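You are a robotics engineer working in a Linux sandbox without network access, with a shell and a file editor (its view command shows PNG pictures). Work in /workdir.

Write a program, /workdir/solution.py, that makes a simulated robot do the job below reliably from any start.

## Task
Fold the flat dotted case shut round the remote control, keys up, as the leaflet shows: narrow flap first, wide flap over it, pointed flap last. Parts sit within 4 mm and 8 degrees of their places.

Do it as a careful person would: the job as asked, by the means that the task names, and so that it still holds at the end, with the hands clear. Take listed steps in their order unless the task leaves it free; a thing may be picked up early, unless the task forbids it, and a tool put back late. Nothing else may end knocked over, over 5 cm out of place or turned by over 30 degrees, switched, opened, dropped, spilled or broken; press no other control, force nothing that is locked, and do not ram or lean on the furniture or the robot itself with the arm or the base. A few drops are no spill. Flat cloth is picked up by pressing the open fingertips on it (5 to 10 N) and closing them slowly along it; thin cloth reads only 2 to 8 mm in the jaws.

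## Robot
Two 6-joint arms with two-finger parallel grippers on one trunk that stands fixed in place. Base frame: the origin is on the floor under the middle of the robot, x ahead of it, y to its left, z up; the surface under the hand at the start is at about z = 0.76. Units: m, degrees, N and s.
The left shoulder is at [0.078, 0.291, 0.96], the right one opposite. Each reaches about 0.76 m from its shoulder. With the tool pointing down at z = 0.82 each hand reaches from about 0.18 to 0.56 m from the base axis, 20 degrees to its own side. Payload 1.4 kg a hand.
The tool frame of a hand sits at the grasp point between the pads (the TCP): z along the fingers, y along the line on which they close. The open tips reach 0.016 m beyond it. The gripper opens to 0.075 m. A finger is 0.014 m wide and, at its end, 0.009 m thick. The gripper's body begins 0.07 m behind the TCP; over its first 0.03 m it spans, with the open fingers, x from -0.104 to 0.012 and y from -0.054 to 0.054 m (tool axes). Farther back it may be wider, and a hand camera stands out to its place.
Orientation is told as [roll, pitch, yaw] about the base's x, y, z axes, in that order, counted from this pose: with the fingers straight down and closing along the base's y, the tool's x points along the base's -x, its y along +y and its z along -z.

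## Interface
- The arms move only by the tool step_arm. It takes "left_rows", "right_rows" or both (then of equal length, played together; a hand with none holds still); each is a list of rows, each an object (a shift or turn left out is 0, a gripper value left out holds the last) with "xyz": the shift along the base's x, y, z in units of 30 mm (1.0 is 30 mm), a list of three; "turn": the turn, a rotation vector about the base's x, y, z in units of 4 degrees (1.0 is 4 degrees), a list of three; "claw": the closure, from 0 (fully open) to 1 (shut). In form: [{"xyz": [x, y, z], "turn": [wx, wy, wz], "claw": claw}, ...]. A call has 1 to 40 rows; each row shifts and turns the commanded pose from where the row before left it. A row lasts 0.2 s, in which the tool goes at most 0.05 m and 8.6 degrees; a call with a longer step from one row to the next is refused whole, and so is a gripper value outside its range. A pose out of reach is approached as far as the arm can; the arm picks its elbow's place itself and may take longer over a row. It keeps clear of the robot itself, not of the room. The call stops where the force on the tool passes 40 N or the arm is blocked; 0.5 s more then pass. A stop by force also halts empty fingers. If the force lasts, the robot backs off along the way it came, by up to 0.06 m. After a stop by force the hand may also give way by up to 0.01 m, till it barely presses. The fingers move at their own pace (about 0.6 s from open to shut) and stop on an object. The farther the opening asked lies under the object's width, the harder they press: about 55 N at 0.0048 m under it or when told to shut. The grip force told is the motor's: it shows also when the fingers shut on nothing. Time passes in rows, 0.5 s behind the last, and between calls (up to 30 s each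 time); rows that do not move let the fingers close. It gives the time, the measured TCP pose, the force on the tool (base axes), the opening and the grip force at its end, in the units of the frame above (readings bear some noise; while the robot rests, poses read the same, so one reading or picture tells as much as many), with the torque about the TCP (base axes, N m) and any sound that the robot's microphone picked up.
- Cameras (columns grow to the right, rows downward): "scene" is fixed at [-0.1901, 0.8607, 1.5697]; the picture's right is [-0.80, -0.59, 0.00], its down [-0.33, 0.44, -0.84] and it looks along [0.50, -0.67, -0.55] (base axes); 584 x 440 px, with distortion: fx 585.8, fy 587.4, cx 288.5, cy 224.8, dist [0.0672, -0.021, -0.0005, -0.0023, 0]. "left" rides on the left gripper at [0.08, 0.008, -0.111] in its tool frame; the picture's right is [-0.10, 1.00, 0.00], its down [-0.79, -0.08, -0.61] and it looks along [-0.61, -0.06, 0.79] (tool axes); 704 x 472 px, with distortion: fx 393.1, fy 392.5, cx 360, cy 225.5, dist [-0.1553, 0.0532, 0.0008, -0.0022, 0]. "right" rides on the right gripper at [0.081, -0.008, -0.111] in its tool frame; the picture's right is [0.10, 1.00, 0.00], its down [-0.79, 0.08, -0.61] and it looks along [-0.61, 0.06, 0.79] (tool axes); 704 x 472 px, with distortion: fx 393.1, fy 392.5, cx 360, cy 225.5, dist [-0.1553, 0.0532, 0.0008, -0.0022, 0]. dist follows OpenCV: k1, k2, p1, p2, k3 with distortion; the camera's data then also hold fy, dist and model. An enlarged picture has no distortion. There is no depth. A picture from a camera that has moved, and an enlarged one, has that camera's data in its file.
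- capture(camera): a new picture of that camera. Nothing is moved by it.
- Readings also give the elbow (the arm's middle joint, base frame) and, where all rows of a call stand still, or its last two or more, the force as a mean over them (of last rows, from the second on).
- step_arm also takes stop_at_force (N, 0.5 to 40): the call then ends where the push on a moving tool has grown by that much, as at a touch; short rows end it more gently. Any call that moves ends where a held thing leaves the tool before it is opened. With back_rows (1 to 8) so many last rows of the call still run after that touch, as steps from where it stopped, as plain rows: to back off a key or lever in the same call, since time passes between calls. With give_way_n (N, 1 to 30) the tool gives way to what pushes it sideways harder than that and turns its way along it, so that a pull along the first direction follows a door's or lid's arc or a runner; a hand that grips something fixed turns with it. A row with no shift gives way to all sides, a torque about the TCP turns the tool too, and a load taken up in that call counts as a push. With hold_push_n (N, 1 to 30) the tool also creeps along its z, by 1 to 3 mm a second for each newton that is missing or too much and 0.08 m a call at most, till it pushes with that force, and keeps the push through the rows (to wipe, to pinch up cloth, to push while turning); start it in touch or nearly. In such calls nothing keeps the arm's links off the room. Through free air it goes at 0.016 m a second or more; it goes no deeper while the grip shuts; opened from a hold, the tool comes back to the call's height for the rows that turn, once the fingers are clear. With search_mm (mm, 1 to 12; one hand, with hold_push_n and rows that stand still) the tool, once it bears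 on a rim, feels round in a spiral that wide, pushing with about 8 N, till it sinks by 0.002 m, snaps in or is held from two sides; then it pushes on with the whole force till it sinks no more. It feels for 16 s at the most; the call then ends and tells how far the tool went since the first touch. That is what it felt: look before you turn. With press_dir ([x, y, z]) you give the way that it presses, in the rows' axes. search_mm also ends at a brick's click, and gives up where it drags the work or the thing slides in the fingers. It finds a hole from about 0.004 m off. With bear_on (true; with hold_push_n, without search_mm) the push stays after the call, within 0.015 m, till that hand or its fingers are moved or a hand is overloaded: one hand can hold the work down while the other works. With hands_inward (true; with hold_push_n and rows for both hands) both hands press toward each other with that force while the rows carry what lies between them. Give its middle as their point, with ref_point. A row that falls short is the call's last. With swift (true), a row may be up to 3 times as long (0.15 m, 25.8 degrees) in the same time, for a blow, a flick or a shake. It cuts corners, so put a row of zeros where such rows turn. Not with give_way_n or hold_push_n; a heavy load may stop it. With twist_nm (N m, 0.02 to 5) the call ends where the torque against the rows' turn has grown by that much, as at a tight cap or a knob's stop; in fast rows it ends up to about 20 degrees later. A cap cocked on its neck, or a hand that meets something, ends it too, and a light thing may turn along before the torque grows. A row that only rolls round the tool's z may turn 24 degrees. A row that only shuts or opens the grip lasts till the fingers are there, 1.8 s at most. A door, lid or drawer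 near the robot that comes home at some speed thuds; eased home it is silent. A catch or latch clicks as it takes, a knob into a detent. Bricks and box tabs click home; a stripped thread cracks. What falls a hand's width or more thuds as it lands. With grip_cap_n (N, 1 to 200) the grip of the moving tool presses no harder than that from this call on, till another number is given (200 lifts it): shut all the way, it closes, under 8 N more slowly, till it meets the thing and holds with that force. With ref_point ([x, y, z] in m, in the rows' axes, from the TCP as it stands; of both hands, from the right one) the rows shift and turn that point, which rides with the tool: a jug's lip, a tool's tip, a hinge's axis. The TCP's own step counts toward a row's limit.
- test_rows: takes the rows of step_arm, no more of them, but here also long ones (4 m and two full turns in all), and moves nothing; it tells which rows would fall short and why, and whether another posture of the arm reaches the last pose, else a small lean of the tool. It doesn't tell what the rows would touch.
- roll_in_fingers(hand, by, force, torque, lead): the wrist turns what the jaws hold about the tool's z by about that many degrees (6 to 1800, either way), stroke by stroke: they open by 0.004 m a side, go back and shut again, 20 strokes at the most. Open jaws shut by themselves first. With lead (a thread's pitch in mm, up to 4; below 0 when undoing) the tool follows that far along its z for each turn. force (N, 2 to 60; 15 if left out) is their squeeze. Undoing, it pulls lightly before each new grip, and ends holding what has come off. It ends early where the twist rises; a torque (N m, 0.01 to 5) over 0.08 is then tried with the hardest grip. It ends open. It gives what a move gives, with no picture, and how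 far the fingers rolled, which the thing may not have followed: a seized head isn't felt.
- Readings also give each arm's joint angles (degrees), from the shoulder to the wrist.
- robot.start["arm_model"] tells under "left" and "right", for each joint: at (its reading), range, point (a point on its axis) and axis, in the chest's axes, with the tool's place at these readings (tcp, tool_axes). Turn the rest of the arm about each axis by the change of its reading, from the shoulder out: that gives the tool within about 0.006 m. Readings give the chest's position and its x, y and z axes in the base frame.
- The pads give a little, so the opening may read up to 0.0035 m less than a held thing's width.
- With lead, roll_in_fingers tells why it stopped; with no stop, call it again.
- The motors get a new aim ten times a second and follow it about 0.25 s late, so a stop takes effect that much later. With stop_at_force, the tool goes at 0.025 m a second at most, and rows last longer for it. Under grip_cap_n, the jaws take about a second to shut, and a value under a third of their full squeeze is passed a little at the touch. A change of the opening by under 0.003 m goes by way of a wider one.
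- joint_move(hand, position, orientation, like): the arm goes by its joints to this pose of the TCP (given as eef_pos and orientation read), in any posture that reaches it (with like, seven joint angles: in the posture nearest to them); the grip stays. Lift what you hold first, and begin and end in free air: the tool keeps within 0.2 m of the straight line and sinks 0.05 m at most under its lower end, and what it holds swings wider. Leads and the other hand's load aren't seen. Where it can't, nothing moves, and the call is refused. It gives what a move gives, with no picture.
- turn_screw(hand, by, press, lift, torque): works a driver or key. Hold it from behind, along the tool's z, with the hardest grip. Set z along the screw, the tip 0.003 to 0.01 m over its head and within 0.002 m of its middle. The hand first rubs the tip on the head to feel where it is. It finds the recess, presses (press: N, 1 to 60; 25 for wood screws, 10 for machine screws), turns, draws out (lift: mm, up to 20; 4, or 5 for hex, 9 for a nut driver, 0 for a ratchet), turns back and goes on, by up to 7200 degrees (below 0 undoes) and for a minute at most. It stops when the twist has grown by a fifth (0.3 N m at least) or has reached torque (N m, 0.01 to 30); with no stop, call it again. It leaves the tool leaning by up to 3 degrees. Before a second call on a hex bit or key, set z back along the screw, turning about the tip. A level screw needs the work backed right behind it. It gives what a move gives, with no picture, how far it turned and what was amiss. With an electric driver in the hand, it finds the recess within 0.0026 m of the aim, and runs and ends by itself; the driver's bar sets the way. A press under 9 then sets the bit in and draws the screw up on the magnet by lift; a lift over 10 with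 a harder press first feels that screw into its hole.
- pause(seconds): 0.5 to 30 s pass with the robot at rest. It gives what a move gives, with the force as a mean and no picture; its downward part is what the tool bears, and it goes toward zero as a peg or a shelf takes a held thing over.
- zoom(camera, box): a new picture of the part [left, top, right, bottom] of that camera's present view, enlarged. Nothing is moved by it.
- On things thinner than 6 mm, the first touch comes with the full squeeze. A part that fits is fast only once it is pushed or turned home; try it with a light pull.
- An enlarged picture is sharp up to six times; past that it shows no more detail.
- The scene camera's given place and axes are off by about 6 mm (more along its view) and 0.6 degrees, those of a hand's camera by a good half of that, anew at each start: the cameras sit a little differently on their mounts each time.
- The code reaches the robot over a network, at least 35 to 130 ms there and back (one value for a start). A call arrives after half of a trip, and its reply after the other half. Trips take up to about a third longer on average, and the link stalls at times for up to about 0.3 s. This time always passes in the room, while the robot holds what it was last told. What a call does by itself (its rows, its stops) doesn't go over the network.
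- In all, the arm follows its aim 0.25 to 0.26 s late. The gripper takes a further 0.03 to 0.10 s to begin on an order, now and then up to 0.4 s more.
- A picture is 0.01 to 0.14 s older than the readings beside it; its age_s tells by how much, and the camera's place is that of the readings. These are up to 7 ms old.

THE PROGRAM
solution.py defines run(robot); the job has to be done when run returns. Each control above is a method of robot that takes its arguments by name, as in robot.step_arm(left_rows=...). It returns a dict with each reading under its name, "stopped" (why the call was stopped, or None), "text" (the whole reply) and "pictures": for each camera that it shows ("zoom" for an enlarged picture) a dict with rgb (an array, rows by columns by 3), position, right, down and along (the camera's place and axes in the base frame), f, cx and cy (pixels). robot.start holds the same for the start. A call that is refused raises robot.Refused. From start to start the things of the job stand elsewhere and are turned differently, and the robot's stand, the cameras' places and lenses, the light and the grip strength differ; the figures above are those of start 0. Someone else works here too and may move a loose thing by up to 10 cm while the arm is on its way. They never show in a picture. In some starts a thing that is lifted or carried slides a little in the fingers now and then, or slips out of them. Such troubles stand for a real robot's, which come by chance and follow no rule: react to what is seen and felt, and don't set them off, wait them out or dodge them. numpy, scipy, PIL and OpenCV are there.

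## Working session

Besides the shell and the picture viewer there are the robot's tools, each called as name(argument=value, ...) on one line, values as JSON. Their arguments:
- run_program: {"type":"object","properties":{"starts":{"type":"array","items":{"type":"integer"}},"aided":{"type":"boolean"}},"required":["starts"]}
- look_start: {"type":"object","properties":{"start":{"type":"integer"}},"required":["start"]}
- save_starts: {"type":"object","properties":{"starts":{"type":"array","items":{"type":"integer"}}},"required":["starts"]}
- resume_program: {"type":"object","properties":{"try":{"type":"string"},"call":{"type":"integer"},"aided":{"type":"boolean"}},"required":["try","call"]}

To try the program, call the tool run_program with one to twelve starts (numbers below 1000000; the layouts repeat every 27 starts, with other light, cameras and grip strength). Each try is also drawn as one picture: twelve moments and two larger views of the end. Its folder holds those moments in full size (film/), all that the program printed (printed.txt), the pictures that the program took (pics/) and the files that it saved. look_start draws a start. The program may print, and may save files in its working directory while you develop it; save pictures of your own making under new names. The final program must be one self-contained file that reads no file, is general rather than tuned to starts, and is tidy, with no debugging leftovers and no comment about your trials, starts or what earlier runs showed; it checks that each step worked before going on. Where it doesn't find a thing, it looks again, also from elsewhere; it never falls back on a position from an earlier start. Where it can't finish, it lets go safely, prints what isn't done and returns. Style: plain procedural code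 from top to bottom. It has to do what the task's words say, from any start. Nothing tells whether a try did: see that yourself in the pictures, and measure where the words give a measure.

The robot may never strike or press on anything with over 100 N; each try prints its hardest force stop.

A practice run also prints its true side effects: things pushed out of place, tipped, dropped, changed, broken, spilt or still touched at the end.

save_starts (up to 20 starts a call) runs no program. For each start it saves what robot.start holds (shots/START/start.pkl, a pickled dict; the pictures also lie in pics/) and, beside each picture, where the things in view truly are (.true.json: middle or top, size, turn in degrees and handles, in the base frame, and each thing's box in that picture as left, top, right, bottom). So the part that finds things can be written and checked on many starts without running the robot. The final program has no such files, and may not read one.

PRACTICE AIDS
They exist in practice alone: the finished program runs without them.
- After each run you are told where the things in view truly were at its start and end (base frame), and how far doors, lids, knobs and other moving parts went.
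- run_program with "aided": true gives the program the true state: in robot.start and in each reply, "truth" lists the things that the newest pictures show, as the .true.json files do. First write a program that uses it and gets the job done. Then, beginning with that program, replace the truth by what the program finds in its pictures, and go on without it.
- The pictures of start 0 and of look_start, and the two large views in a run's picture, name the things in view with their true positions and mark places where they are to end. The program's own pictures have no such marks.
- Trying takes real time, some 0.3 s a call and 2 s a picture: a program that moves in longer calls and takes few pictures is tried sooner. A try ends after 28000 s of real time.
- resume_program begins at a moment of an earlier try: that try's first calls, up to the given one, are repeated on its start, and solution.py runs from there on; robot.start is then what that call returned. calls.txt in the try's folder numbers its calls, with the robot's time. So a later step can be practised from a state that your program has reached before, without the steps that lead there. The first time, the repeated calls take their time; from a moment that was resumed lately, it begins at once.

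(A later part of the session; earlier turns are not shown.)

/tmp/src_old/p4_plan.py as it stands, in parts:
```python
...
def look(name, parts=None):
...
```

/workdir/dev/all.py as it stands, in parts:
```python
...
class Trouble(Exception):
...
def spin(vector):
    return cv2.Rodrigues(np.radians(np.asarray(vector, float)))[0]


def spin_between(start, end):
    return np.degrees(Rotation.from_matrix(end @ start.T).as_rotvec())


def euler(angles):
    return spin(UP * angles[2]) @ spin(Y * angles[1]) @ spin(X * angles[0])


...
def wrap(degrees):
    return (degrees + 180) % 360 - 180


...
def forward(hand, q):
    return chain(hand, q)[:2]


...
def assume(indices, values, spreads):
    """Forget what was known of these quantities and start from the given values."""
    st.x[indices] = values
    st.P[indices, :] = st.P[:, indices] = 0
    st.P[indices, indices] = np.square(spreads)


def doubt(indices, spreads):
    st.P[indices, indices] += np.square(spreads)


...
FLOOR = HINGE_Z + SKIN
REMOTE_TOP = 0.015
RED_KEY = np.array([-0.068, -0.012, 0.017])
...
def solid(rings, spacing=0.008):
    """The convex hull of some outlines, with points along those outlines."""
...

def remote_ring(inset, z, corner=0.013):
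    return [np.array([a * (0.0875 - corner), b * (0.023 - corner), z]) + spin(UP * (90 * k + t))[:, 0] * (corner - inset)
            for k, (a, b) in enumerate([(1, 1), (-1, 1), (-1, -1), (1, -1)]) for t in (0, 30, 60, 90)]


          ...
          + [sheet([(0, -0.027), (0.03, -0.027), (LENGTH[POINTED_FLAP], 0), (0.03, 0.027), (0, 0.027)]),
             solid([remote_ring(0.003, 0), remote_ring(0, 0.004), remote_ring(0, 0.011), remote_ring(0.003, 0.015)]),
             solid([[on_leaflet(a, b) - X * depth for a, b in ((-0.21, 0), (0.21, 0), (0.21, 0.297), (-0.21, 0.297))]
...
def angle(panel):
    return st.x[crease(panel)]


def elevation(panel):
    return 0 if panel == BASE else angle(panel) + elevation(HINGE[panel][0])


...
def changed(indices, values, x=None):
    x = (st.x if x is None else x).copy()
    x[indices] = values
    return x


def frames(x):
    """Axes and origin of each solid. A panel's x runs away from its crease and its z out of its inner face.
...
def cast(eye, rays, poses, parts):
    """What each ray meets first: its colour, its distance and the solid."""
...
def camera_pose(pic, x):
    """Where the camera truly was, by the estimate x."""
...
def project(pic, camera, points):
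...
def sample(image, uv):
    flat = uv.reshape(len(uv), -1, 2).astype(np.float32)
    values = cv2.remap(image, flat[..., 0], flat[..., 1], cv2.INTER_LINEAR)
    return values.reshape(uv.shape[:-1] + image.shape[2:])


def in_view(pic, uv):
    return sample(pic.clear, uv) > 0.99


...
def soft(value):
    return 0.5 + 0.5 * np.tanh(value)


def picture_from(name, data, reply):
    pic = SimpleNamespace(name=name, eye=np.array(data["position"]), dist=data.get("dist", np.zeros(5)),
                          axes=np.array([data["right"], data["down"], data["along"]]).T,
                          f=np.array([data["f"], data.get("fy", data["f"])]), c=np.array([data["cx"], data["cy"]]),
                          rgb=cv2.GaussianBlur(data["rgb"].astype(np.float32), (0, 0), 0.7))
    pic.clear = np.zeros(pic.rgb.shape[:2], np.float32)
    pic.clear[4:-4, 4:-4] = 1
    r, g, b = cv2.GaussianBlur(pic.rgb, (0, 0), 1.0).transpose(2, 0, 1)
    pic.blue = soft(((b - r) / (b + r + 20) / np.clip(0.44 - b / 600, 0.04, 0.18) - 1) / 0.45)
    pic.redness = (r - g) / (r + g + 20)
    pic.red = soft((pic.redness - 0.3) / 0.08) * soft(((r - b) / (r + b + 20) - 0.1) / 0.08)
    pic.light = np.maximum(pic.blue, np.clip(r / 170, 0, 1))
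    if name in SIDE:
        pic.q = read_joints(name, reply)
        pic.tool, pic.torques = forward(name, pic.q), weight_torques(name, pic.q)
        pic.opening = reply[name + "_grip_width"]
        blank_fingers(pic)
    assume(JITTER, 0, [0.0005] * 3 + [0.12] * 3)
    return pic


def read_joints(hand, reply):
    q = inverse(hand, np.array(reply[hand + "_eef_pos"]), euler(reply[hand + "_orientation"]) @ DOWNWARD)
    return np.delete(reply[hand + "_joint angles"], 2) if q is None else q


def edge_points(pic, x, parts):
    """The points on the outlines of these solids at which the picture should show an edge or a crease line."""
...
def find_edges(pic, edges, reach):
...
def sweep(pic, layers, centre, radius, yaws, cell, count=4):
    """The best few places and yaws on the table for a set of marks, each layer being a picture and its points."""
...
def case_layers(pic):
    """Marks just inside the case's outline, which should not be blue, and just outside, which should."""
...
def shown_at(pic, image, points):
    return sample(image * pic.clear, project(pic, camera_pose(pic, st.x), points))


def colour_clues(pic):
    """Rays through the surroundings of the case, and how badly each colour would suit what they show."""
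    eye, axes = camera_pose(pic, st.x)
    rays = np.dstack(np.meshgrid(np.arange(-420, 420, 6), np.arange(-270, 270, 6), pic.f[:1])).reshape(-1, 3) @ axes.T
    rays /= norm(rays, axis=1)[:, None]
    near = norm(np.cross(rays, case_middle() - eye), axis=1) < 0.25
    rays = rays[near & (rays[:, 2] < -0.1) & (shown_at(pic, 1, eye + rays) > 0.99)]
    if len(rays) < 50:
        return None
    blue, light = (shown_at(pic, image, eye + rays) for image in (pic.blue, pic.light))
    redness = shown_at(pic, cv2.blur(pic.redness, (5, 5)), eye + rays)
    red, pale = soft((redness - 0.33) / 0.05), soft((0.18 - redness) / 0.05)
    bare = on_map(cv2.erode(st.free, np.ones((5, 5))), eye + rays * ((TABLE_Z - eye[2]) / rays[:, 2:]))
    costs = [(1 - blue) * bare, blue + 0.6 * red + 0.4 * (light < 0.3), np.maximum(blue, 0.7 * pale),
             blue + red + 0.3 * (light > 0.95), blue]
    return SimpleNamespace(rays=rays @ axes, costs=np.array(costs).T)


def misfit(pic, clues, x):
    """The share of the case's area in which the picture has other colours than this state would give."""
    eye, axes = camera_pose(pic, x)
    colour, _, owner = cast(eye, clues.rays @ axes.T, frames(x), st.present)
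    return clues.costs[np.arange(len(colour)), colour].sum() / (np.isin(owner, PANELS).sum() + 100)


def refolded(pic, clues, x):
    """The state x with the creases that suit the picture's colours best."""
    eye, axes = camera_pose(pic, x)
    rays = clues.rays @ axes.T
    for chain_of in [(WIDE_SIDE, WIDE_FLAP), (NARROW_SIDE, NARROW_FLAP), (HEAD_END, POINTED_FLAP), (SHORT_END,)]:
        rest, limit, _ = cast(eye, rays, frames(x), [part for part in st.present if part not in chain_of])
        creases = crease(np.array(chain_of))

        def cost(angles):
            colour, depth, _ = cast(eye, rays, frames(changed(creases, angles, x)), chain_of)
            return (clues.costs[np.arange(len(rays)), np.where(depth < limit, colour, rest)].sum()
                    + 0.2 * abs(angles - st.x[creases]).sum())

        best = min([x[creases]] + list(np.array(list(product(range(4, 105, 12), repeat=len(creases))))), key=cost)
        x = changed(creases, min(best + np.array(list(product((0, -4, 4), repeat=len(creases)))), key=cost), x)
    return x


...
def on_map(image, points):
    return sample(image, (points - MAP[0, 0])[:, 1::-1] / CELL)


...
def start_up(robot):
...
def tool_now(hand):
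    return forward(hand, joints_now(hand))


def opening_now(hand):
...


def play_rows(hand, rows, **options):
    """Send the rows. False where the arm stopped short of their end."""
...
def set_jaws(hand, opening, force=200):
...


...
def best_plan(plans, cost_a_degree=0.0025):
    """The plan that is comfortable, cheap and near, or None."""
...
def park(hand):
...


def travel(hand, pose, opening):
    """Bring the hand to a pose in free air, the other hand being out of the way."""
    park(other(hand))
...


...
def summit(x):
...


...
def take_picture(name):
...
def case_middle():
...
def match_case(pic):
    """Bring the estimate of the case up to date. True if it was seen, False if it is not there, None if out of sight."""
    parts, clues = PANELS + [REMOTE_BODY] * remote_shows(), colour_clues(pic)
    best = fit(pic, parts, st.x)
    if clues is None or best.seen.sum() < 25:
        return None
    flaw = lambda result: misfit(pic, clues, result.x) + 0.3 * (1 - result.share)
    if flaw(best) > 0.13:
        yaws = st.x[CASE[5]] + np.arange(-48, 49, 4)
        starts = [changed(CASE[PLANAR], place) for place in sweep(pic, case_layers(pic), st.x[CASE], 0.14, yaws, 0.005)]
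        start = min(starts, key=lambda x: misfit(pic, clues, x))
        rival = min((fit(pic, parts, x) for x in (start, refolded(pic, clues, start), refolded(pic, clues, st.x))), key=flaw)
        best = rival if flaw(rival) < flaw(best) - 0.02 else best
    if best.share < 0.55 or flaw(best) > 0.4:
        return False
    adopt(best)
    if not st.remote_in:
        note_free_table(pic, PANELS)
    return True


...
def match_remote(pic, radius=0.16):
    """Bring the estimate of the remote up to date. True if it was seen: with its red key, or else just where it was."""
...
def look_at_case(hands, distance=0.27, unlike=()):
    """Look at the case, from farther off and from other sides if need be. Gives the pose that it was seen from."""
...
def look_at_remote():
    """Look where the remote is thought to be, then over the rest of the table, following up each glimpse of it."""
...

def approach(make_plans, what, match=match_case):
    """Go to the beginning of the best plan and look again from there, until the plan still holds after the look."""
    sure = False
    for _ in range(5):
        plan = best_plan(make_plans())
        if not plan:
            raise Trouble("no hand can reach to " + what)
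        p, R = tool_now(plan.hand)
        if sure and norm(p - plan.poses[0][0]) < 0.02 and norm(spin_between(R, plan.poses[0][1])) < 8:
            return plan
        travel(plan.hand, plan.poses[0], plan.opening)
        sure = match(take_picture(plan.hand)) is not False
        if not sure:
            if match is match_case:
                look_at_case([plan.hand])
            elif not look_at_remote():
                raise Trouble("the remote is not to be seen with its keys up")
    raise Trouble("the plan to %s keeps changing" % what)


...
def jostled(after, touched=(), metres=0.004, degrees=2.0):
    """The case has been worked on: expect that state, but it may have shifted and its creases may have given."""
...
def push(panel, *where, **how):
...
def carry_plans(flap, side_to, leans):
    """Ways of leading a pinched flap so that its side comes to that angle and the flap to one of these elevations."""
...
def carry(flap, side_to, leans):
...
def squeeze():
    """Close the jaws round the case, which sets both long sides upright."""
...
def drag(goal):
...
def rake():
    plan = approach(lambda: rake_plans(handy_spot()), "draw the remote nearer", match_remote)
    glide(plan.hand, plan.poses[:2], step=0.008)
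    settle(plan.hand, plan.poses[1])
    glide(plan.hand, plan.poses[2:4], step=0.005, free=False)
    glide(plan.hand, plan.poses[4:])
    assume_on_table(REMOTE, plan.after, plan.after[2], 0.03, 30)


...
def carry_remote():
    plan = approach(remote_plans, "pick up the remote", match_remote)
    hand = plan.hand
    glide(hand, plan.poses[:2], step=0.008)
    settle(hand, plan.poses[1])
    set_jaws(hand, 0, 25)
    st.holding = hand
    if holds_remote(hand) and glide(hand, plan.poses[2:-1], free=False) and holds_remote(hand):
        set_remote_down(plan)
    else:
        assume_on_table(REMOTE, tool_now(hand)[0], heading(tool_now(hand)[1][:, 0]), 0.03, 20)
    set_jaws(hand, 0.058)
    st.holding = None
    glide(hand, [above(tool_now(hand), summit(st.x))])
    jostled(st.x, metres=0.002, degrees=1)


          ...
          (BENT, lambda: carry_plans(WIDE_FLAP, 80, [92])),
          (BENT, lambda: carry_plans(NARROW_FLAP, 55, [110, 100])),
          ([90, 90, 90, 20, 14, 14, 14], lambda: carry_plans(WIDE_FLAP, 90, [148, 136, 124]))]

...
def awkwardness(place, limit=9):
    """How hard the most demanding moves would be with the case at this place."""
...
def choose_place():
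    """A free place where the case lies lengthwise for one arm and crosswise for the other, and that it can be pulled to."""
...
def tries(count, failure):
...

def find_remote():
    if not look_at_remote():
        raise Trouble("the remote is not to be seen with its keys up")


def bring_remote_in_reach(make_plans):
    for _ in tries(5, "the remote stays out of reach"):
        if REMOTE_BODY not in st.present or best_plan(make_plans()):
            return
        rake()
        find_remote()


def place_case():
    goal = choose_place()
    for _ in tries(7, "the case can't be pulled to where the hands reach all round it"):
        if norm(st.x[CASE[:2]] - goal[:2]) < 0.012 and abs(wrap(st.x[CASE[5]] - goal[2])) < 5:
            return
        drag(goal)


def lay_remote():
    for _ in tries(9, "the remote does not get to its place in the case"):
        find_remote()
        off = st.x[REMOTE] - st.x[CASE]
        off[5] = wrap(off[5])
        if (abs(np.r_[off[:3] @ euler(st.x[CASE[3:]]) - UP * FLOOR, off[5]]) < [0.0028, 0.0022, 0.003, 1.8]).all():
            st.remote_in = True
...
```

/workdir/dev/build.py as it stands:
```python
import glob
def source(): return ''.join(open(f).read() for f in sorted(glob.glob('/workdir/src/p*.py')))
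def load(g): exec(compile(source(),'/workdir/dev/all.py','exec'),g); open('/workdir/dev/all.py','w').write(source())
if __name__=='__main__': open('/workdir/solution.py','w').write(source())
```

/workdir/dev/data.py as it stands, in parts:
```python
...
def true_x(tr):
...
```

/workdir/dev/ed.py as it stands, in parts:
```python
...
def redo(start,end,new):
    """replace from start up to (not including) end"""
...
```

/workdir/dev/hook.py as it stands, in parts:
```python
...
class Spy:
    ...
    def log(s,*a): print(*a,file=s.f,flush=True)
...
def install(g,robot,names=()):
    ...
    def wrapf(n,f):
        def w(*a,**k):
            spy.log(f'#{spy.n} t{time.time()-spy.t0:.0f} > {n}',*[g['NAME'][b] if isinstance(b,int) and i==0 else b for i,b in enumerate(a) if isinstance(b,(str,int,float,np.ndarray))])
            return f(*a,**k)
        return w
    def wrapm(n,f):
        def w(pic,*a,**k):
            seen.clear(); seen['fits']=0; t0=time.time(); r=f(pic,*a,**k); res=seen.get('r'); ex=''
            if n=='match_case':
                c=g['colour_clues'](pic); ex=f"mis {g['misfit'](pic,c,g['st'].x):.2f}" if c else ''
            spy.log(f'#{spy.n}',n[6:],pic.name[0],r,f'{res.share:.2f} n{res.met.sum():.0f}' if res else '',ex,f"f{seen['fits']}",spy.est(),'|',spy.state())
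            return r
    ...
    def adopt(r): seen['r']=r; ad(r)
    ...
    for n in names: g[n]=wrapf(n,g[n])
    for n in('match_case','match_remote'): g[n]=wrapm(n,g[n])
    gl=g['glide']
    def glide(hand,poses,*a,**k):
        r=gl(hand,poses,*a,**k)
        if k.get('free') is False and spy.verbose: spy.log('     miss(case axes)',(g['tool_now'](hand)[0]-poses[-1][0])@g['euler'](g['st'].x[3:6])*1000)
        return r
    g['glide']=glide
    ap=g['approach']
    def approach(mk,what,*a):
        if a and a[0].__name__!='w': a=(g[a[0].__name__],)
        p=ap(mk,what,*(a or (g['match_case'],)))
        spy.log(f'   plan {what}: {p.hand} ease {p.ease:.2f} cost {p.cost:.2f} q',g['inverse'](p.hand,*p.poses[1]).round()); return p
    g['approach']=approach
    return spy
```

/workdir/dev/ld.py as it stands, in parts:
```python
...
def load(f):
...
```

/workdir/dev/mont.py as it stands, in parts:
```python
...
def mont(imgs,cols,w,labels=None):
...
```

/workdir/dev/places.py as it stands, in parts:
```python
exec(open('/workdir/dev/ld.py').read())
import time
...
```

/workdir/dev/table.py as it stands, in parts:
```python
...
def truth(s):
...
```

View /tmp/b.png

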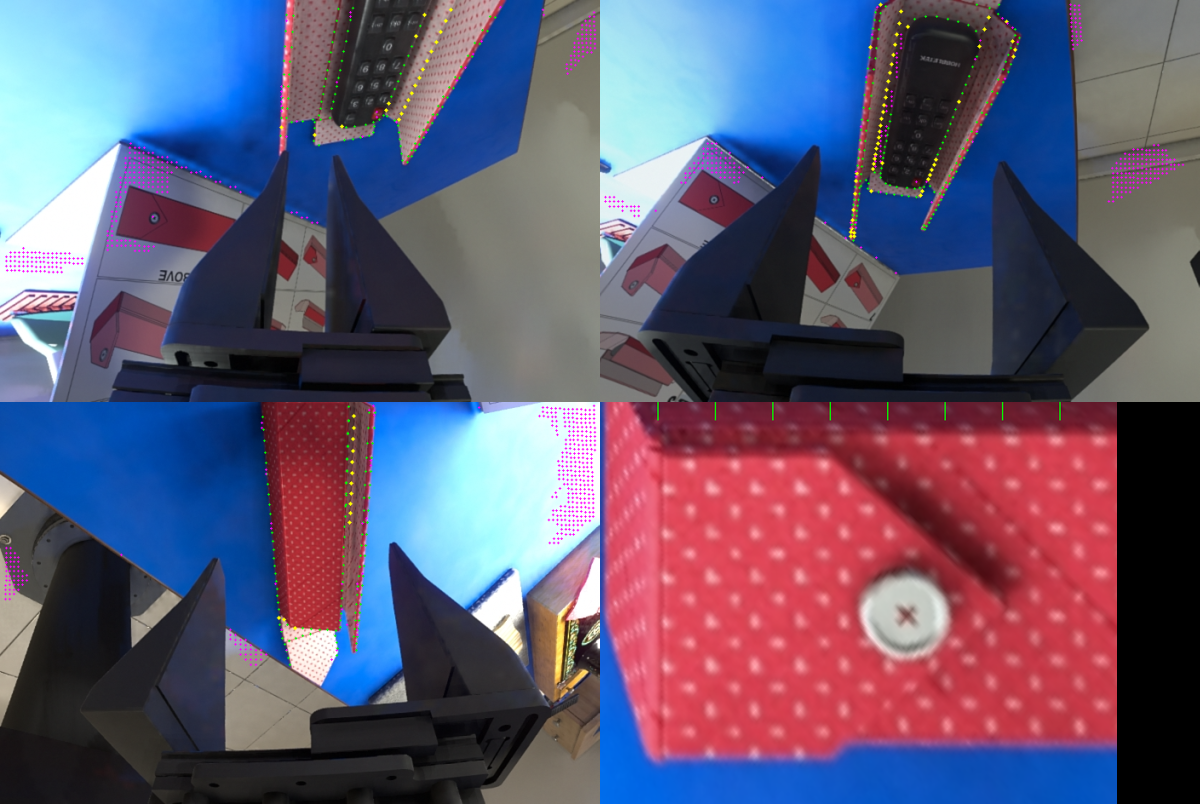

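```bash
cd /workdir; cat > /tmp/t.py <<'EOF'
exec(open('/workdir/dev/ld.py').read())
def forms(pic):
    r,g,b=cv2.GaussianBlur(pic.rgb,(0,0),1.0).transpose(2,0,1); out=[pic.blue]
    for w,k in ((0.5,0.85),(0.67,0.8),(0.67,1.0)):
        c=w*g+(1-w)*b; out.append(soft(((c-r)/(c+r+20)/(k*np.clip(0.44-b/600,0.04,0.18))-1)/0.45))
    return out
for d in sorted(glob.glob('/workdir/runs/02[678]_*')):
  A=[]
  for f in sorted(glob.glob(d+'/p*.pkl'))[3::3]:
    pic=load(f)
    if pic.name=='scene': continue
    r=fit(pic,PANELS,st.x)
    if r.share<0.75: continue
    eye,axes=camera_pose(pic,r.x)
    rays=np.dstack(np.meshgrid(np.arange(-420,420,4),np.arange(-270,270,4),pic.f[:1])); sh=rays.shape[:2]; rays=rays.reshape(-1,3)@axes.T; rays/=norm(rays,axis=1)[:,None]
    col,_,own=cast(eye,rays,frames(r.x),st.present); uv=project(pic,(eye,axes),eye+rays); ok=in_view(pic,uv)
    m=np.isin(own,PANELS).reshape(sh).astype(np.uint8); er=lambda m,k:cv2.erode(m,np.ones((k,k))).ravel()>0; di=lambda m,k:cv2.dilate(m,np.ones((k,k))).ravel()>0
    sets=[er(m,3)&ok, di(m,11)&~di(m,3)&ok&(own<0), er((own==LEAFLET_BODY).reshape(sh).astype(np.uint8),9)&ok, (sample(pic.clear,uv)<0.01)&(uv[:,1]>380)&(uv[:,1]<465)&(abs(uv[:,0]-350)<120)]
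    A.append([[sample(F,uv)[s].mean() if s.any() else np.nan for s in sets] for F in forms(pic)])
  A=np.array(A); A[:,:,1]=1-A[:,:,1]
  print(d[-10:],len(A),' | '.join(' '.join(f'{np.nanmean(A[:,k,j]):.2f}/{np.nanmax(A[:,k,j]):.2f}'.replace('0.','.') for j in range(4)) for k in range(4)))
EOF
python3 /tmp/t.py 2>&1 | grep -v Warn
```

```text
026_start0 5 .00/.01 .10/.44 .00/.00 .13/.33 | .00/.00 .11/.44 .00/.00 .08/.23 | .00/.00 .11/.45 .00/.00 .06/.19 | .00/.00 .12/.48 .00/.00 .05/.17
026_start1 5 .00/.00 .07/.27 .00/.00 .06/.12 | .00/.00 .07/.27 .00/.00 .04/.07 | .00/.00 .07/.27 .00/.00 .03/.07 | .00/.00 .07/.27 .00/.00 .03/.07
027_start0 12 .00/.01 .08/.50 .00/.00 .11/.34 | .00/.00 .08/.51 .00/.00 .07/.23 | .00/.00 .08/.52 .00/.00 .05/.20 | .00/.00 .09/.56 .00/.00 .04/.17
027_start1 4 .00/.00 .02/.07 .00/.00 .05/.11 | .00/.00 .02/.08 .00/.00 .04/.07 | .00/.00 .02/.08 .00/.00 .03/.07 | .00/.00 .02/.08 .00/.01 .03/.07
028_start4 14 .00/.04 .08/.35 .01/.03 .08/.14 | .00/.02 .08/.36 .01/.02 .05/.08 | .00/.01 .08/.36 .01/.02 .04/.07 | .00/.01 .09/.36 .01/.01 .03/.06
028_start5 17 .00/.00 .04/.17 .06/.35 .21/.55 | .00/.00 .04/.17 .03/.14 .14/.48 | .00/.00 .04/.17 .02/.09 .11/.43 | .00/.00 .04/.18 .02/.06 .08/.35
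```

```bash
cd /workdir; python3 - <<'EOF'
import sys; sys.path.insert(0,'/workdir/dev'); from ed import *
sub('''    pic.blue = soft(((b - r) / (b + r + 20) / np.clip(0.44 - b / 600, 0.04, 0.18) - 1) / 0.45)
''','''    cyan = (2 * g + b) / 3
    pic.blue = soft(((cyan - r) / (cyan + r + 20) / np.clip(0.37 - b / 700, 0.034, 0.15) - 1) / 0.45)
''')
redo('def colour_clues(pic):','def refolded','''def colour_clues(pic):
    """Rays through the surroundings of the case, and how badly each colour would suit what they show."""
    eye, axes = camera_pose(pic, st.x)
    grid = np.dstack(np.meshgrid(np.arange(-420, 420, 6), np.arange(-270, 270, 6), pic.f[:1]))
    rays = grid.reshape(-1, 3) @ axes.T
    rays /= norm(rays, axis=1)[:, None]
    used = (norm(np.cross(rays, case_middle() - eye), axis=1) < 0.25) & (rays[:, 2] < -0.1) & (shown_at(pic, 1, eye + rays) > 0.99)
    rays = rays[used]
    if len(rays) < 50:
        return None
    blue, light, redness = (shown_at(pic, image, eye + rays) for image in (pic.blue, pic.light, cv2.blur(pic.redness, (5, 5))))
    red, pale = soft((redness - 0.33) / 0.05), soft((0.18 - redness) / 0.05)
    bare = on_map(cv2.erode(st.free, np.ones((5, 5))), eye + rays * ((TABLE_Z - eye[2]) / rays[:, 2:]))
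    costs = [(1 - blue) * bare, blue + 0.6 * red + 0.4 * (light < 0.3), np.maximum(blue, 0.7 * pale),
             blue + red + 0.3 * (light > 0.95), 0 * blue]
    return SimpleNamespace(rays=rays @ axes, costs=np.array(costs).T, used=used.reshape(grid.shape[:2]))


def misfit(pic, clues, x):
    """Where the picture has other colours than the state x would give: how much of it lies at the case,
    and how much in all, both as shares of the case's area."""
    eye, axes = camera_pose(pic, x)
    colour, _, owner = cast(eye, clues.rays @ axes.T, frames(x), st.present)
    costs, case = clues.costs[np.arange(len(colour)), colour], np.zeros(clues.used.shape, np.uint8)
    case[clues.used] = np.isin(owner, PANELS)
    return costs[cv2.dilate(case, np.ones((7, 7)))[clues.used] > 0].sum() / (case.sum() + 100), costs.sum() / 1500


''')
redo('''    flaw = lambda result: misfit''','''    adopt(best)
    if not st.remote_in''','''    flaws = lambda result: np.add(misfit(pic, clues, result.x), 0.3 * (1 - result.share))
    if flaws(best)[0] > 0.12:
        yaws = st.x[CASE[5]] + np.arange(-48, 49, 4)
        starts = [changed(CASE[PLANAR], place) for place in sweep(pic, case_layers(pic), st.x[CASE], 0.14, yaws, 0.005)]
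        start = min(starts, key=lambda x: misfit(pic, clues, x)[1])
        rivals = [fit(pic, parts, x) for x in (start, refolded(pic, clues, start), refolded(pic, clues, st.x))]
        best = min([best] + rivals, key=lambda result: flaws(result)[1] - 0.02 * (result is best))
    if best.share < 0.55 or flaws(best)[0] > 0.35:
        return False
''')
sub('''how much of it lies at the case,
    and how much in all, both as shares of the case's area."""''','''how much of it lies at the case,
    as a share of the case's area, and how much there is in all."""''')
s=open('dev/hook.py').read()
s=s.replace("""ex=f"mis {g['misfit'](pic,c,g['st'].x):.2f}" if c else ''""","""ex="mis %.2f"%g['misfit'](pic,c,g['st'].x)[0] if c else ''""")
open('dev/hook.py','w').write(s)
EOF
cat > dev/remfit.py <<'EOF'
exec(open('/workdir/dev/ld.py').read())
def cases():
  for f in sorted(glob.glob('/workdir/runs/02[6789]_*/p*.pkl')+glob.glob('/workdir/runs/03*/p*.pkl')):
    d=pickle.load(open(f,'rb')); t=d['truth']
    if d['name']=='scene' or 'remote control' not in t or 'red dotted remote case' not in t: continue
    tx=data.true_x(t)
    if norm(tx[13:15])>0.012 or tx[6]+tx[7]>120 or tx[15]>0.006: continue
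    yield f,tx
def refit(f,tx):
    pic=load(f)
    if st.remote_in: st.x[REMOTE]+=st.x[CASE]; st.remote_in=False
    st.x[CREASES]=tx[6:13]; doubt(CASE[PLANAR],[.003,.003,1]); doubt(CREASES,3)
    st.x[CASE]=fit(pic,PANELS,st.x).x[CASE]
    yaw=st.x[5]+180*round((st.x[18]-st.x[5])/180)
    assume(REMOTE,[st.x[0],st.x[1],TABLE_Z+FLOOR,0,0,yaw],[.005,.005,.0002,.1,.1,2])
    return pic,fit(pic,PANELS+[REMOTE_BODY],st.x)
if __name__=='__main__':
  E=[]
  for f,tx in cases():
    pic,r=refit(f,tx); R=euler(r.x[3:6]); rel=(r.x[13:16]-r.x[:3])@R; eye=(camera_pose(pic,r.x)[0]-r.x[:3])@R
    e=(rel[:2]-tx[13:15])*1000; E.append(e)
    if len(sys.argv)>1: print(f[14:-4],pic.name[0],'eye',(eye*100).round(),'err',e,f'n{r.met[8]}/{r.seen[8]} su {np.sqrt(R[:2,0]@(r.P[13:15,13:15]+r.P[:2,:2]-r.P[13:15,:2]-r.P[:2,13:15])@R[:2,0])*1000:.1f}')
  E=np.array(E); print(len(E),E.mean(0),E.std(0),abs(E).max(0))
EOF
python3 dev/remfit.py v | awk 'NR%2==0'
```

```text
026_start0/p081 l eye [ 13. -13.  14.] err [-1.1  1. ] n30/35 su 1.0
026_start1/p077 l eye [  8. -15.  19.] err [-1.1  0.6] n41/41 su 0.8
027_start0/p089 l eye [ 13. -13.  14.] err [-1.8  1.3] n36/38 su 1.0
027_start0/p099 l eye [ 12. -12.  16.] err [-0.8  0.2] n32/32 su 1.0
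027_start0/p110 r eye [-8. 15. 20.] err [ 1.8 -1.4] n39/40 su 0.7
027_start0/p121 l eye [12. 11. 18.] err [-2.8 -0.6] n21/26 su 1.0
027_start0/p134 l eye [10.  0. 21.] err [-1.7  0.9] n24/31 su 1.0
027_start0/p146 l eye [10.  0. 21.] err [-1.3  1. ] n24/31 su 1.0
027_start0/p150 l eye [10.  0. 21.] err [-1.6  1. ] n24/32 su 1.0
027_start0/p163 r eye [-8.  8. 22.] err [ 2.2 -1.4] n19/20 su 1.0
027_start0/p172 l eye [11. -8. 19.] err [-1.5  1. ] n8/8 su 1.4
027_start0/p176 l eye [11. -8. 20.] err [-1.5  1. ] n9/9 su 1.4
027_start0/p180 l eye [11. -8. 20.] err [-1.3  1. ] n8/8 su 1.4
027_start0/p188 l eye [11. -8. 20.] err [-1.4  0.9] n7/7 su 1.4
027_start0/p192 l eye [11. -8. 20.] err [-1.3  0.8] n5/5 su 1.5
027_start0/p198 l eye [19.  0. 27.] err [-1.2  2.8] n15/36 su 0.6
027_start1/p060 l eye [  8. -15.  19.] err [-1.2  1.1] n42/44 su 0.8
027_start1/p068 r eye [12. -6. 16.] err [-2.5  0.7] n20/21 su 1.0
028_start4/p057 l eye [-7. -9. 24.] err [0.3 1.1] n51/52 su 0.4
028_start4/p068 r eye [  2. -16.  23.] err [-0.5  1.1] n41/47 su 0.6
028_start4/p079 l eye [-12.   2.  25.] err [ 1.7 -0.2] n48/50 su 0.6
028_start4/p089 l eye [-12.   2.  25.] err [0.7 0.5] n48/50 su 0.6
028_start4/p101 l eye [-11.   2.  25.] err [ 0.9 -0.2] n32/49 su 0.7
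028_start4/p110 l eye [-10.   6.  26.] err [0.3 0.1] n20/20 su 2.7
028_start5/p063 r eye [18. -4. 18.] err [-1.2  0.8] n33/37 su 0.4
028_start5/p084 l eye [-12.   0.  24.] err [2.  0.6] n45/50 su 0.6
028_start5/p094 l eye [-11. -11.  24.] err [1.8 0.9] n28/30 su 0.7
028_start5/p104 r eye [19.  2. 20.] err [-1.5  0.4] n44/54 su 0.5
028_start5/p114 r eye [17.  9. 20.] err [-1.3 -0.5] n48/55 su 0.4
028_start5/p118 r eye [13. 14. 20.] err [-1.3 -0.7] n43/49 su 0.4
028_start5/p122 r eye [16.  9. 20.] err [-1.3 -0.6] n31/40 su 0.4
028_start5/p126 r eye [17.  9. 20.] err [-1.3 -0.5] n32/39 su 0.4
028_start5/p139 r eye [18.  2. 20.] err [-6.6  2.9] n20/54 su 1.2
028_start5/p143 r eye [ 4.  0. 23.] err [0.1 3.4] n24/27 su 0.4
028_start5/p157 r eye [ 4. -3. 21.] err [-0.7  2.7] n22/27 su 0.5
028_start5/p170 l eye [-8. -9. 22.] err [1.9 1.7] n21/21 su 1.3
```

```bash
cd /workdir; cat > /tmp/t.py <<'EOF'
__name__='x'
exec(open('/workdir/dev/remfit.py').read())
ims=[]
for f,tx in cases():
    if not any(k in f for k in ('start5/p084','start5/p104','027_start0/p089','start4/p079')): continue
    pic,r=refit(f,tx); x=r.x.copy(); x[13:16]=x[:3]+euler(x[3:6])@np.r_[tx[13:15],FLOOR]
    R,o=frames(x)[8]
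    for s in (1,-1):
        c=project(pic,camera_pose(pic,x),(o+R[:,0]*0.08*s)[None])[0].round().astype(int); k=5
        M=np.array([[k,0,-(c[0]-45)*k],[0,k,-(c[1]-35)*k]],float); im=cv2.warpAffine(pic.raw[...,::-1],M,(90*k,70*k),flags=cv2.INTER_CUBIC)
        im=(255*(im/255.)**0.7).astype(np.uint8)
        e=edge_points(pic,x,PANELS+[8])
        for p,own in zip(e.uv,e.owner): cv2.circle(im,tuple(int(v) for v in (M@[*p,1]).round()),2,(0,255,0) if own==8 else (255,255,0),-1)
        ims.append(im)
print(pic.truth['remote control'])
cv2.imwrite('/tmp/a.png',mont(ims,4,330))
EOF
python3 /tmp/t.py
```

```text
{'name': 'remote control', 'centre': [0.439, 0.065, 0.772], 'size': [0.046, 0.175, 0.017], 'yaw': -33.0, 'tilt': 0, 'foot_top_z': [0.763, 0.78]}
```

View /tmp/a.png

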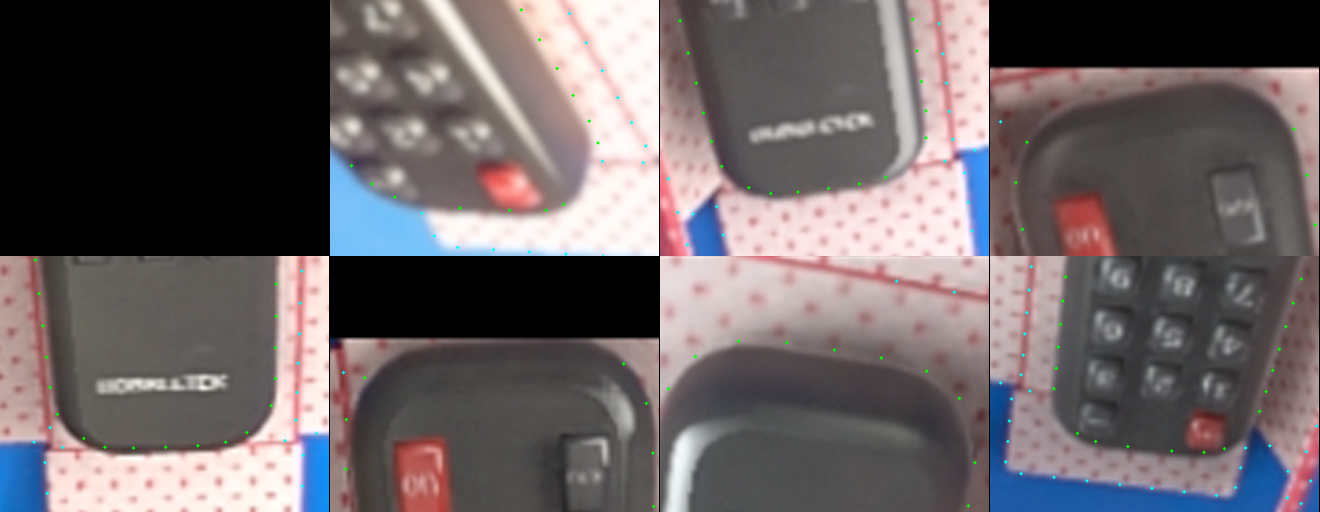

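```bash
cd /workdir; cat > /tmp/t.py <<'EOF'
__name__='x'
exec(open('/workdir/dev/remfit.py').read())
from scipy.optimize import minimize
D=[]
for f,tx in list(cases()):
    pic,r=refit(f,tx)
    if r.share<0.75 or r.seen[8]<20: continue
    x=fit(pic,PANELS,r.x).x; x[13:16]=x[:3]+euler(x[3:6])@np.r_[tx[13:15],FLOOR]; x[18]=r.x[18]; D.append((pic,x))
print(len(D)); st.remote_in=False; st.present=PANELS+[8]
def shape(p):
    H,rb,rt,corner,L,W=np.array(p)/1000
    ring=lambda inset,z:[np.array([a*(L-corner),b*(W-corner),z])+spin(UP*(90*k+t))[:,0]*(corner-inset) for k,(a,b) in enumerate([(1,1),(-1,1),(-1,-1),(1,-1)]) for t in (0,30,60,90)]
    T=np.radians([35,75])
    return solid([ring(rb*(1-np.sin(t)),rb*(1-np.cos(t))) for t in T]+[ring(rt*(1-np.sin(t)),H-rt*(1-np.cos(t))) for t in T[::-1]])
def cost(p):
    if p is not None: SOLIDS[8]=shape(p)
    S=[]
    for pic,x in D[::2]:
        e=edge_points(pic,x,[8]); s,ok=find_edges(pic,e,5); S.append(np.minimum(s[ok]**2,6))
    return np.concatenate(S).mean()
print('old',cost(None))
p0=np.array([16,6,5,13,87.5,23.])
r=minimize(cost,p0,method='Nelder-Mead',options=dict(maxfev=160,initial_simplex=np.vstack([p0,p0+np.diag([1.5,2,2,2,.7,.5])])))
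print(cost(p0),r.x.round(2).tolist(),r.fun)
EOF
timeout 550 python3 /tmp/t.py
```

```text
53
old 1.8628272778879196
1.037533051422549 [16.36, 6.75, 4.91, 12.66, 87.82, 22.71] 0.7413070325421699
```

```bash
cd /workdir; python3 - <<'EOF'
import sys; sys.path.insert(0,'/workdir/dev'); from ed import *
sub('''solid([remote_ring(0.003, 0), remote_ring(0, 0.004), remote_ring(0, 0.011), remote_ring(0.003, 0.015)]),''',
'''solid([remote_ring(*ring) for ring in ((0.0027, 0.0012), (0, 0.005), (0, 0.0127), (0.002, 0.0154))]),''')
sub('REMOTE_TOP = 0.015','REMOTE_TOP = 0.016')
sub('''def remote_ring(inset, z, corner=0.013):
    return [np.array([a * (0.0875 - corner), b * (0.023 - corner), z])''','''def remote_ring(inset, z, corner=0.0125):
    return [np.array([a * (0.0876 - corner), b * (0.0226 - corner), z])''')
EOF
python3 dev/remfit.py v | awk 'NR%3==0 || /^[0-9]+ /'
```

```text
026_start1/p074 r eye [18.  5. 18.] err [-0.5 -0.1] n33/39 su 0.4
027_start0/p089 l eye [ 13. -13.  14.] err [-0.2  0.7] n24/26 su 1.1
027_start0/p107 l eye [19.  0. 20.] err [-0.  -0.8] n46/56 su 0.4
027_start0/p121 l eye [13. 11. 18.] err [-1.   0.3] n22/26 su 0.9
027_start0/p144 l eye [18.  7. 20.] err [-0.6 -0.4] n17/18 su 0.4
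027_start0/p150 l eye [10.  0. 21.] err [-0.   0.9] n26/32 su 0.9
027_start0/p169 r eye [-16.  11.  20.] err [0.1 0.5] n6/8 su 0.4
027_start0/p176 l eye [11. -8. 20.] err [0.1 0.5] n10/10 su 1.4
027_start0/p184 l eye [18. -6. 20.] err [-0.7 -0.1] n26/28 su 0.4
027_start0/p192 l eye [11. -8. 20.] err [0.1 0.7] n16/16 su 1.4
027_start1/p057 r eye [18.  6. 18.] err [-0.4 -0.6] n35/37 su 0.4
027_start1/p068 r eye [12. -6. 16.] err [-0.9  0. ] n24/25 su 0.9
028_start4/p060 r eye [ -4. -14.  20.] err [0.1 0.2] n41/48 su 0.6
028_start4/p079 l eye [-12.   2.  25.] err [0.5 0.1] n46/50 su 0.7
028_start4/p091 l eye [-10.  13.  20.] err [-0.7  0.5] n32/32 su 0.9
028_start4/p110 l eye [-10.   6.  26.] err [0.5 0.3] n20/20 su 2.6
028_start5/p066 l eye [-8.  1. 19.] err [0.2 0.4] n43/44 su 0.6
028_start5/p094 l eye [-11. -11.  24.] err [0.4 0.2] n39/39 su 0.7
028_start5/p106 r eye [12. 14. 15.] err [-1.   0.7] n23/25 su 1.0
028_start5/p118 r eye [13. 14. 20.] err [-1.   0.3] n47/49 su 0.4
028_start5/p124 r eye [12. 11. 17.] err [-1.3  0.2] n33/34 su 0.9
028_start5/p139 r eye [18.  2. 20.] err [-2.3  4.3] n16/52 su 0.8
028_start5/p153 r eye [ 12. -15.  20.] err [10.3  2. ] n8/15 su 1.5
028_start5/p170 l eye [-8. -9. 22.] err [0.5 1.2] n21/21 su 1.3
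72 [0.  0.5] [1.9 1. ] [11.4  4.9]
```

```bash
cd /workdir; python3 - <<'EOF'
import sys; sys.path.insert(0,'/workdir/dev'); from ed import *
redo('def approach(make_plans, what, match=match_case):',None,'''def find_remote():
    if not look_at_remote():
        raise Trouble("the remote is not to be seen with its keys up")


def approach(make_plans, what, for_remote=False):
    """Go to the beginning of the best plan and look again from there, until the plan still holds after the look."""
    sure = False
    for _ in range(5):
        plan = best_plan(make_plans())
        if not plan:
            raise Trouble("no hand can reach to " + what)
        p, R = tool_now(plan.hand)
        if sure and norm(p - plan.poses[0][0]) < 0.02 and norm(spin_between(R, plan.poses[0][1])) < 8:
            return plan
        travel(plan.hand, plan.poses[0], plan.opening)
        pic = take_picture(plan.hand)
        case_lost, remote_lost = match_case(pic) is False, for_remote and not match_remote(pic)
        if case_lost:
            look_at_case([plan.hand])
        if remote_lost:
            find_remote()
        sure = not (case_lost or remote_lost)
    raise Trouble("the plan to %s keeps changing" % what)


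''')
sub('"draw the remote nearer", match_remote)','"draw the remote nearer", for_remote=True)')
sub('"pick up the remote", match_remote)','"pick up the remote", for_remote=True)')
sub('''          (BENT, lambda: carry_plans(NARROW_FLAP, 55, [110, 100])),
          ([90, 90, 90, 20, 14, 14, 14], lambda: carry_plans(WIDE_FLAP, 90, [148, 136, 124]))]''','''          (BENT, lambda: carry_plans(NARROW_FLAP, 55, [110, 100]))]''')
redo('def find_remote():\n    if not look_at_remote():\n        raise Trouble("the remote is not to be seen with its keys up")\n\n\ndef bring',None,'''def bring_remote_in_reach(make_plans=remote_grips):
    for _ in tries(5, "the remote stays out of reach"):
        if REMOTE_BODY not in st.present or best_plan(make_plans()):
            return
        rake()
        find_remote()


def place_case():
    goal = choose_place()
    for attempt in tries(7, "the case can't be pulled to where the hands reach all round it"):
        off = norm(st.x[CASE[:2]] - goal[:2]) + abs(wrap(st.x[CASE[5]] - goal[2])) / 500
        if off < 0.012 or off < 0.03 and awkwardness(st.x[CASE[PLANAR]]) < awkwardness(goal) + 0.3:
            return
        drag(goal)


def lay_remote():
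    for attempt in tries(9, "the remote does not get to its place in the case"):
        find_remote()
        off = np.r_[(st.x[REMOTE] - st.x[CASE])[:3] @ euler(st.x[CASE[3:]]) - UP * FLOOR, wrap(st.x[REMOTE[5]] - st.x[CASE[5]])]
        if (abs(off) < [0.002 + 0.00015 * attempt, 0.002, 0.003, 1.6]).all():
            st.remote_in = True
            assume(REMOTE, [off[0], off[1], FLOOR, 0, 0, off[3]], [0.001, 0.001, 0.0002, 0.1, 0.1, 0.5])
            return
        bring_remote_in_reach(remote_plans)
        carry_remote()


def raise_halfway(flap):
    """Lift the flap and lead it up until its side can be pushed."""
    side = HINGE[flap][0]
    for _ in tries(7, "the %s does not stay up" % NAME[side]):
        if elevation(flap) < 58:
            push(flap, 74, 0.012)
        elif angle(side) < 38 or elevation(flap) < 88:
            carry(flap, 55, [110, 100])
        else:
            return


def stand(panel, aim):
    """Push a panel upright, aiming farther by what it fell short the time before."""
    for _ in tries(5, "the %s does not stand" % NAME[panel]):
        if angle(panel) >= 84.5:
            return
        push(panel, aim, 0.005, bite=0.002 * (angle(panel) < 40))
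        aim += np.clip(87 - angle(panel), 0, 5)


def lay_down(flap, last, avoid=()):
    for attempt in tries(5, "the %s does not lie flat" % NAME[flap]):
        if min(angle(flap) + 90, elevation(flap) + 3) > 176 or elevation(flap) > 178:
            return
        push(flap, min(angle(HINGE[flap][0]), 90) + 90, 0.02 if flap == POINTED_FLAP else 0.012, last=last + 0.0005 * attempt,
             slide=0.004 + 0.006 * (angle(flap) < 40), avoid=avoid)


def stand_sides():
    """Stand both long sides up, the narrow flap leaning in and the wide flap held open for it."""
    raise_halfway(NARROW_FLAP)
    for _ in tries(7, "the wide side does not rise with its flap open"):
        if elevation(WIDE_FLAP) < 58:
            push(WIDE_FLAP, 72, 0.012)
        elif not 50 < angle(WIDE_SIDE) < 99 or angle(WIDE_FLAP) > 30:
            carry(WIDE_FLAP, 80, [92])
        else:
            break
    stand(WIDE_SIDE, 84)
    raise_halfway(NARROW_FLAP)
    stand(NARROW_SIDE, 84)


def shut_narrow_flap():
    for _ in tries(4, "the narrow side leans in"):
        lay_down(NARROW_FLAP, 0.0, [WIDE_FLAP])
        if angle(NARROW_SIDE) < 95:
            return
        push(NARROW_FLAP, elevation(NARROW_FLAP), 0.028, bite=0.0015, last=0.0015, avoid=[WIDE_FLAP],
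             slide=0.001 + LENGTH[NARROW_SIDE] * np.radians(angle(NARROW_SIDE) - 90))


def shut_wide_flap():
    lay_down(WIDE_FLAP, 0.001)
    squeeze()
    lay_down(WIDE_FLAP, 0.001)


def stand_ends():
    stand(SHORT_END, 93)
    raise_halfway(POINTED_FLAP)
    stand(HEAD_END, 92)


def shut_pointed_flap():
    lay_down(POINTED_FLAP, 0.001)


def check_shut():
    """Look at the case from two sides and go over the folds again if one of them is off."""
    for _ in tries(3, "a fold is still off"):
        look_at_case(SIDE, 0.25, [look_at_case(SIDE, 0.25)])
        off = np.array([angle(panel) - 90 for panel in (NARROW_SIDE, WIDE_SIDE, WIDE_FLAP, SHORT_END, HEAD_END, POINTED_FLAP)])
        if abs(off).max() < 6.5:
            return
        if abs(off[:3]).max() >= 6.5:
            shut_wide_flap()
        stand_ends()
        shut_pointed_flap()


def let_go():
    """Put down what a hand holds, open it and lift it clear."""
    for hand in SIDE:
        p, R = tool_now(hand)
        rows = lambda shift: [{"xyz": list(shift / 8 / 0.03)}] * 8
        if st.holding == hand:
            play_rows(hand, rows(UP * (TABLE_Z + TIP - p[2])), stop_at_force=8)
        if st.holding == hand or p[2] < summit(st.x) + TIP:
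            set_jaws(hand, opening_now(hand) + 0.014)
            play_rows(hand, rows(-R[:, 2] * 0.03) + rows(UP * 0.05))
            st.arm[hand].command = forward(hand, read_joints(hand, st.reply))
    st.holding = None
    jostled(st.x, metres=0.01, degrees=5)


def regroup():
    """After a setback, look at the case anew and pull it to a better place if it lies badly."""
    look_at_case(SIDE)
    if awkwardness(st.x[CASE[PLANAR]]) > 1.3:
        place_case()


def carry_out(step):
    for attempt in range(3):
        try:
            if attempt and step is not survey:
                regroup()
            step()
            return True
        except (Trouble, st.robot.Refused) as setback:
            print("Setback:", setback)
            let_go()
    return False


def run(robot):
    start_up(robot)
    steps = [survey, bring_remote_in_reach, place_case, lay_remote, stand_sides, shut_narrow_flap, shut_wide_flap,
             stand_ends, shut_pointed_flap, check_shut]
    while steps and carry_out(steps[0]):
        steps.pop(0)
    for hand in SIDE:
        carry_out(lambda: park(hand))
    print("Not done: " + ", ".join(step.__name__.replace("_", " ") for step in steps) if steps else "The case is shut.")
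''')
s=open('dev/hook.py').read()
s=s.replace("""        if a and a[0].__name__!='w': a=(g[a[0].__name__],)
        p=ap(mk,what,*(a or (g['match_case'],)))""","""        p=ap(mk,what,*a,**k)""").replace("def approach(mk,what,*a):","def approach(mk,what,*a,**k):")
s=s.replace("    ap=g['approach']","    g['print']=lambda *a:(spy.log('PRINT',*a),print(*a))\n    ap=g['approach']")
s=s.replace("        return f(*a,**k)\n        return w","        return f(*a,**k)\n        return w")
open('dev/hook.py','w').write(s)
EOF
cat > dev/S <<'EOF'
#!/usr/bin/env python3
# one-paragraph summary per run: dev/S prefix
import sys,glob,re
for d in sorted(glob.glob('/workdir/runs/'+sys.argv[1]+'*'),key=lambda d:int(d.split('start')[1])):
    try: L=open(d+'/log.txt').read().split('\n')
    except: continue
    out=[]; T=None; E=None; t=''; cur=None; nF=0
    idx={'narrow side':(0,1),'narrow flap':(0,1),'wide side':(2,3),'wide flap':(2,3),'short end':(4,),'head end':(5,6),'pointed flap':(5,6)}
    def close():
        if cur is None: return
        a=(T or E or '').split()
        if cur[0] in('push','carry'): out.append(cur[0][0]+''.join(w[0] for w in cur[1].split()).upper()+':'+'/'.join(a[1+i] for i in idx[cur[1]]))
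        elif cur[0]=='squeeze': out.append('sq:'+'/'.join(a[1:5]))
        elif cur[0]=='carry_remote': out.append('CR:'+(a[11] if len(a)>11 else '?').replace(',t0',''))
        elif cur[0]!='look_at_remote': out.append(cur[0][:5])
    for l in L:
        m=re.search(r'\bT( -?[\dna]+){7} c \S+ r \S+',l)
        if m: T=m.group(0)
        m=re.search(r'\bE( -?\d+){7} c \S+( r \S+)?',l)
        if m: E=m.group(0)
        if ' False ' in l: out.append('?'+l.split()[1][0])
        m=re.match(r'#(\d+) t(\d+) > (\w+) ?([a-z]+ [a-z]+)?',l)
        if m: close(); cur=(m.group(3),m.group(4)); t=f'#{m.group(1)} {m.group(2)}s'
        if l.startswith('PRINT') and 'is shut' not in l or ' ! ' in l or 'Error' in l: out.append('['+l.strip()[:110]+']')
    close(); print(d[14:],t,' '.join(out)); print('   END',T,'|',E)
EOF
chmod +x dev/S; dev/S 028; python3 -c "
exec(open('/workdir/dev/ld.py').read())"
```

```text
028_start4 #202 792s choos drag CR:-0,-2,4,0 pNF:0/73 cNF:56/52 pWF:-0/68 cWF:70/23 pWS:93/23 pNS:91/53 pNF:91/90 cWF:89/35 pWF:93/88 sq:91/90/92/88 pSE:91 pPF:7/71 cPF:51/59 pHE:91/59 pPF:91/89
   END T 92 91 92 89 91 91 89 c 337,37,762,-56,t0 r 0,-1,4,0,t0 | E 89 89 89 87 92 91 89 c 339,41,305 r 0.4,-1.9,3.4,0.4
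028_start5 #262 1026s ?r choos drag CR:4,1,4,0 CR:-4,-3,4,0 pNF:0/70 cNF:56/54 pWF:0/71 ?c ?c ?c ?c cWF:63/29 pWS:83/29 pWS:85/29 pNS:93/54 pNF:93/91 cWF:79/70 pWF:80/96 sq:94/90/91/90 pSE:88 pPF:6/70 cPF:56/53 pHE:91/53 pPF:90/90
   END T 94 90 90 90 89 90 90 c 431,70,762,-125,t0 r -4,-1,4,0,t0 | E 94 88 86 91 91 90 90 c 423,68,234 r -5.0,-1.7,3.5,0.6
```

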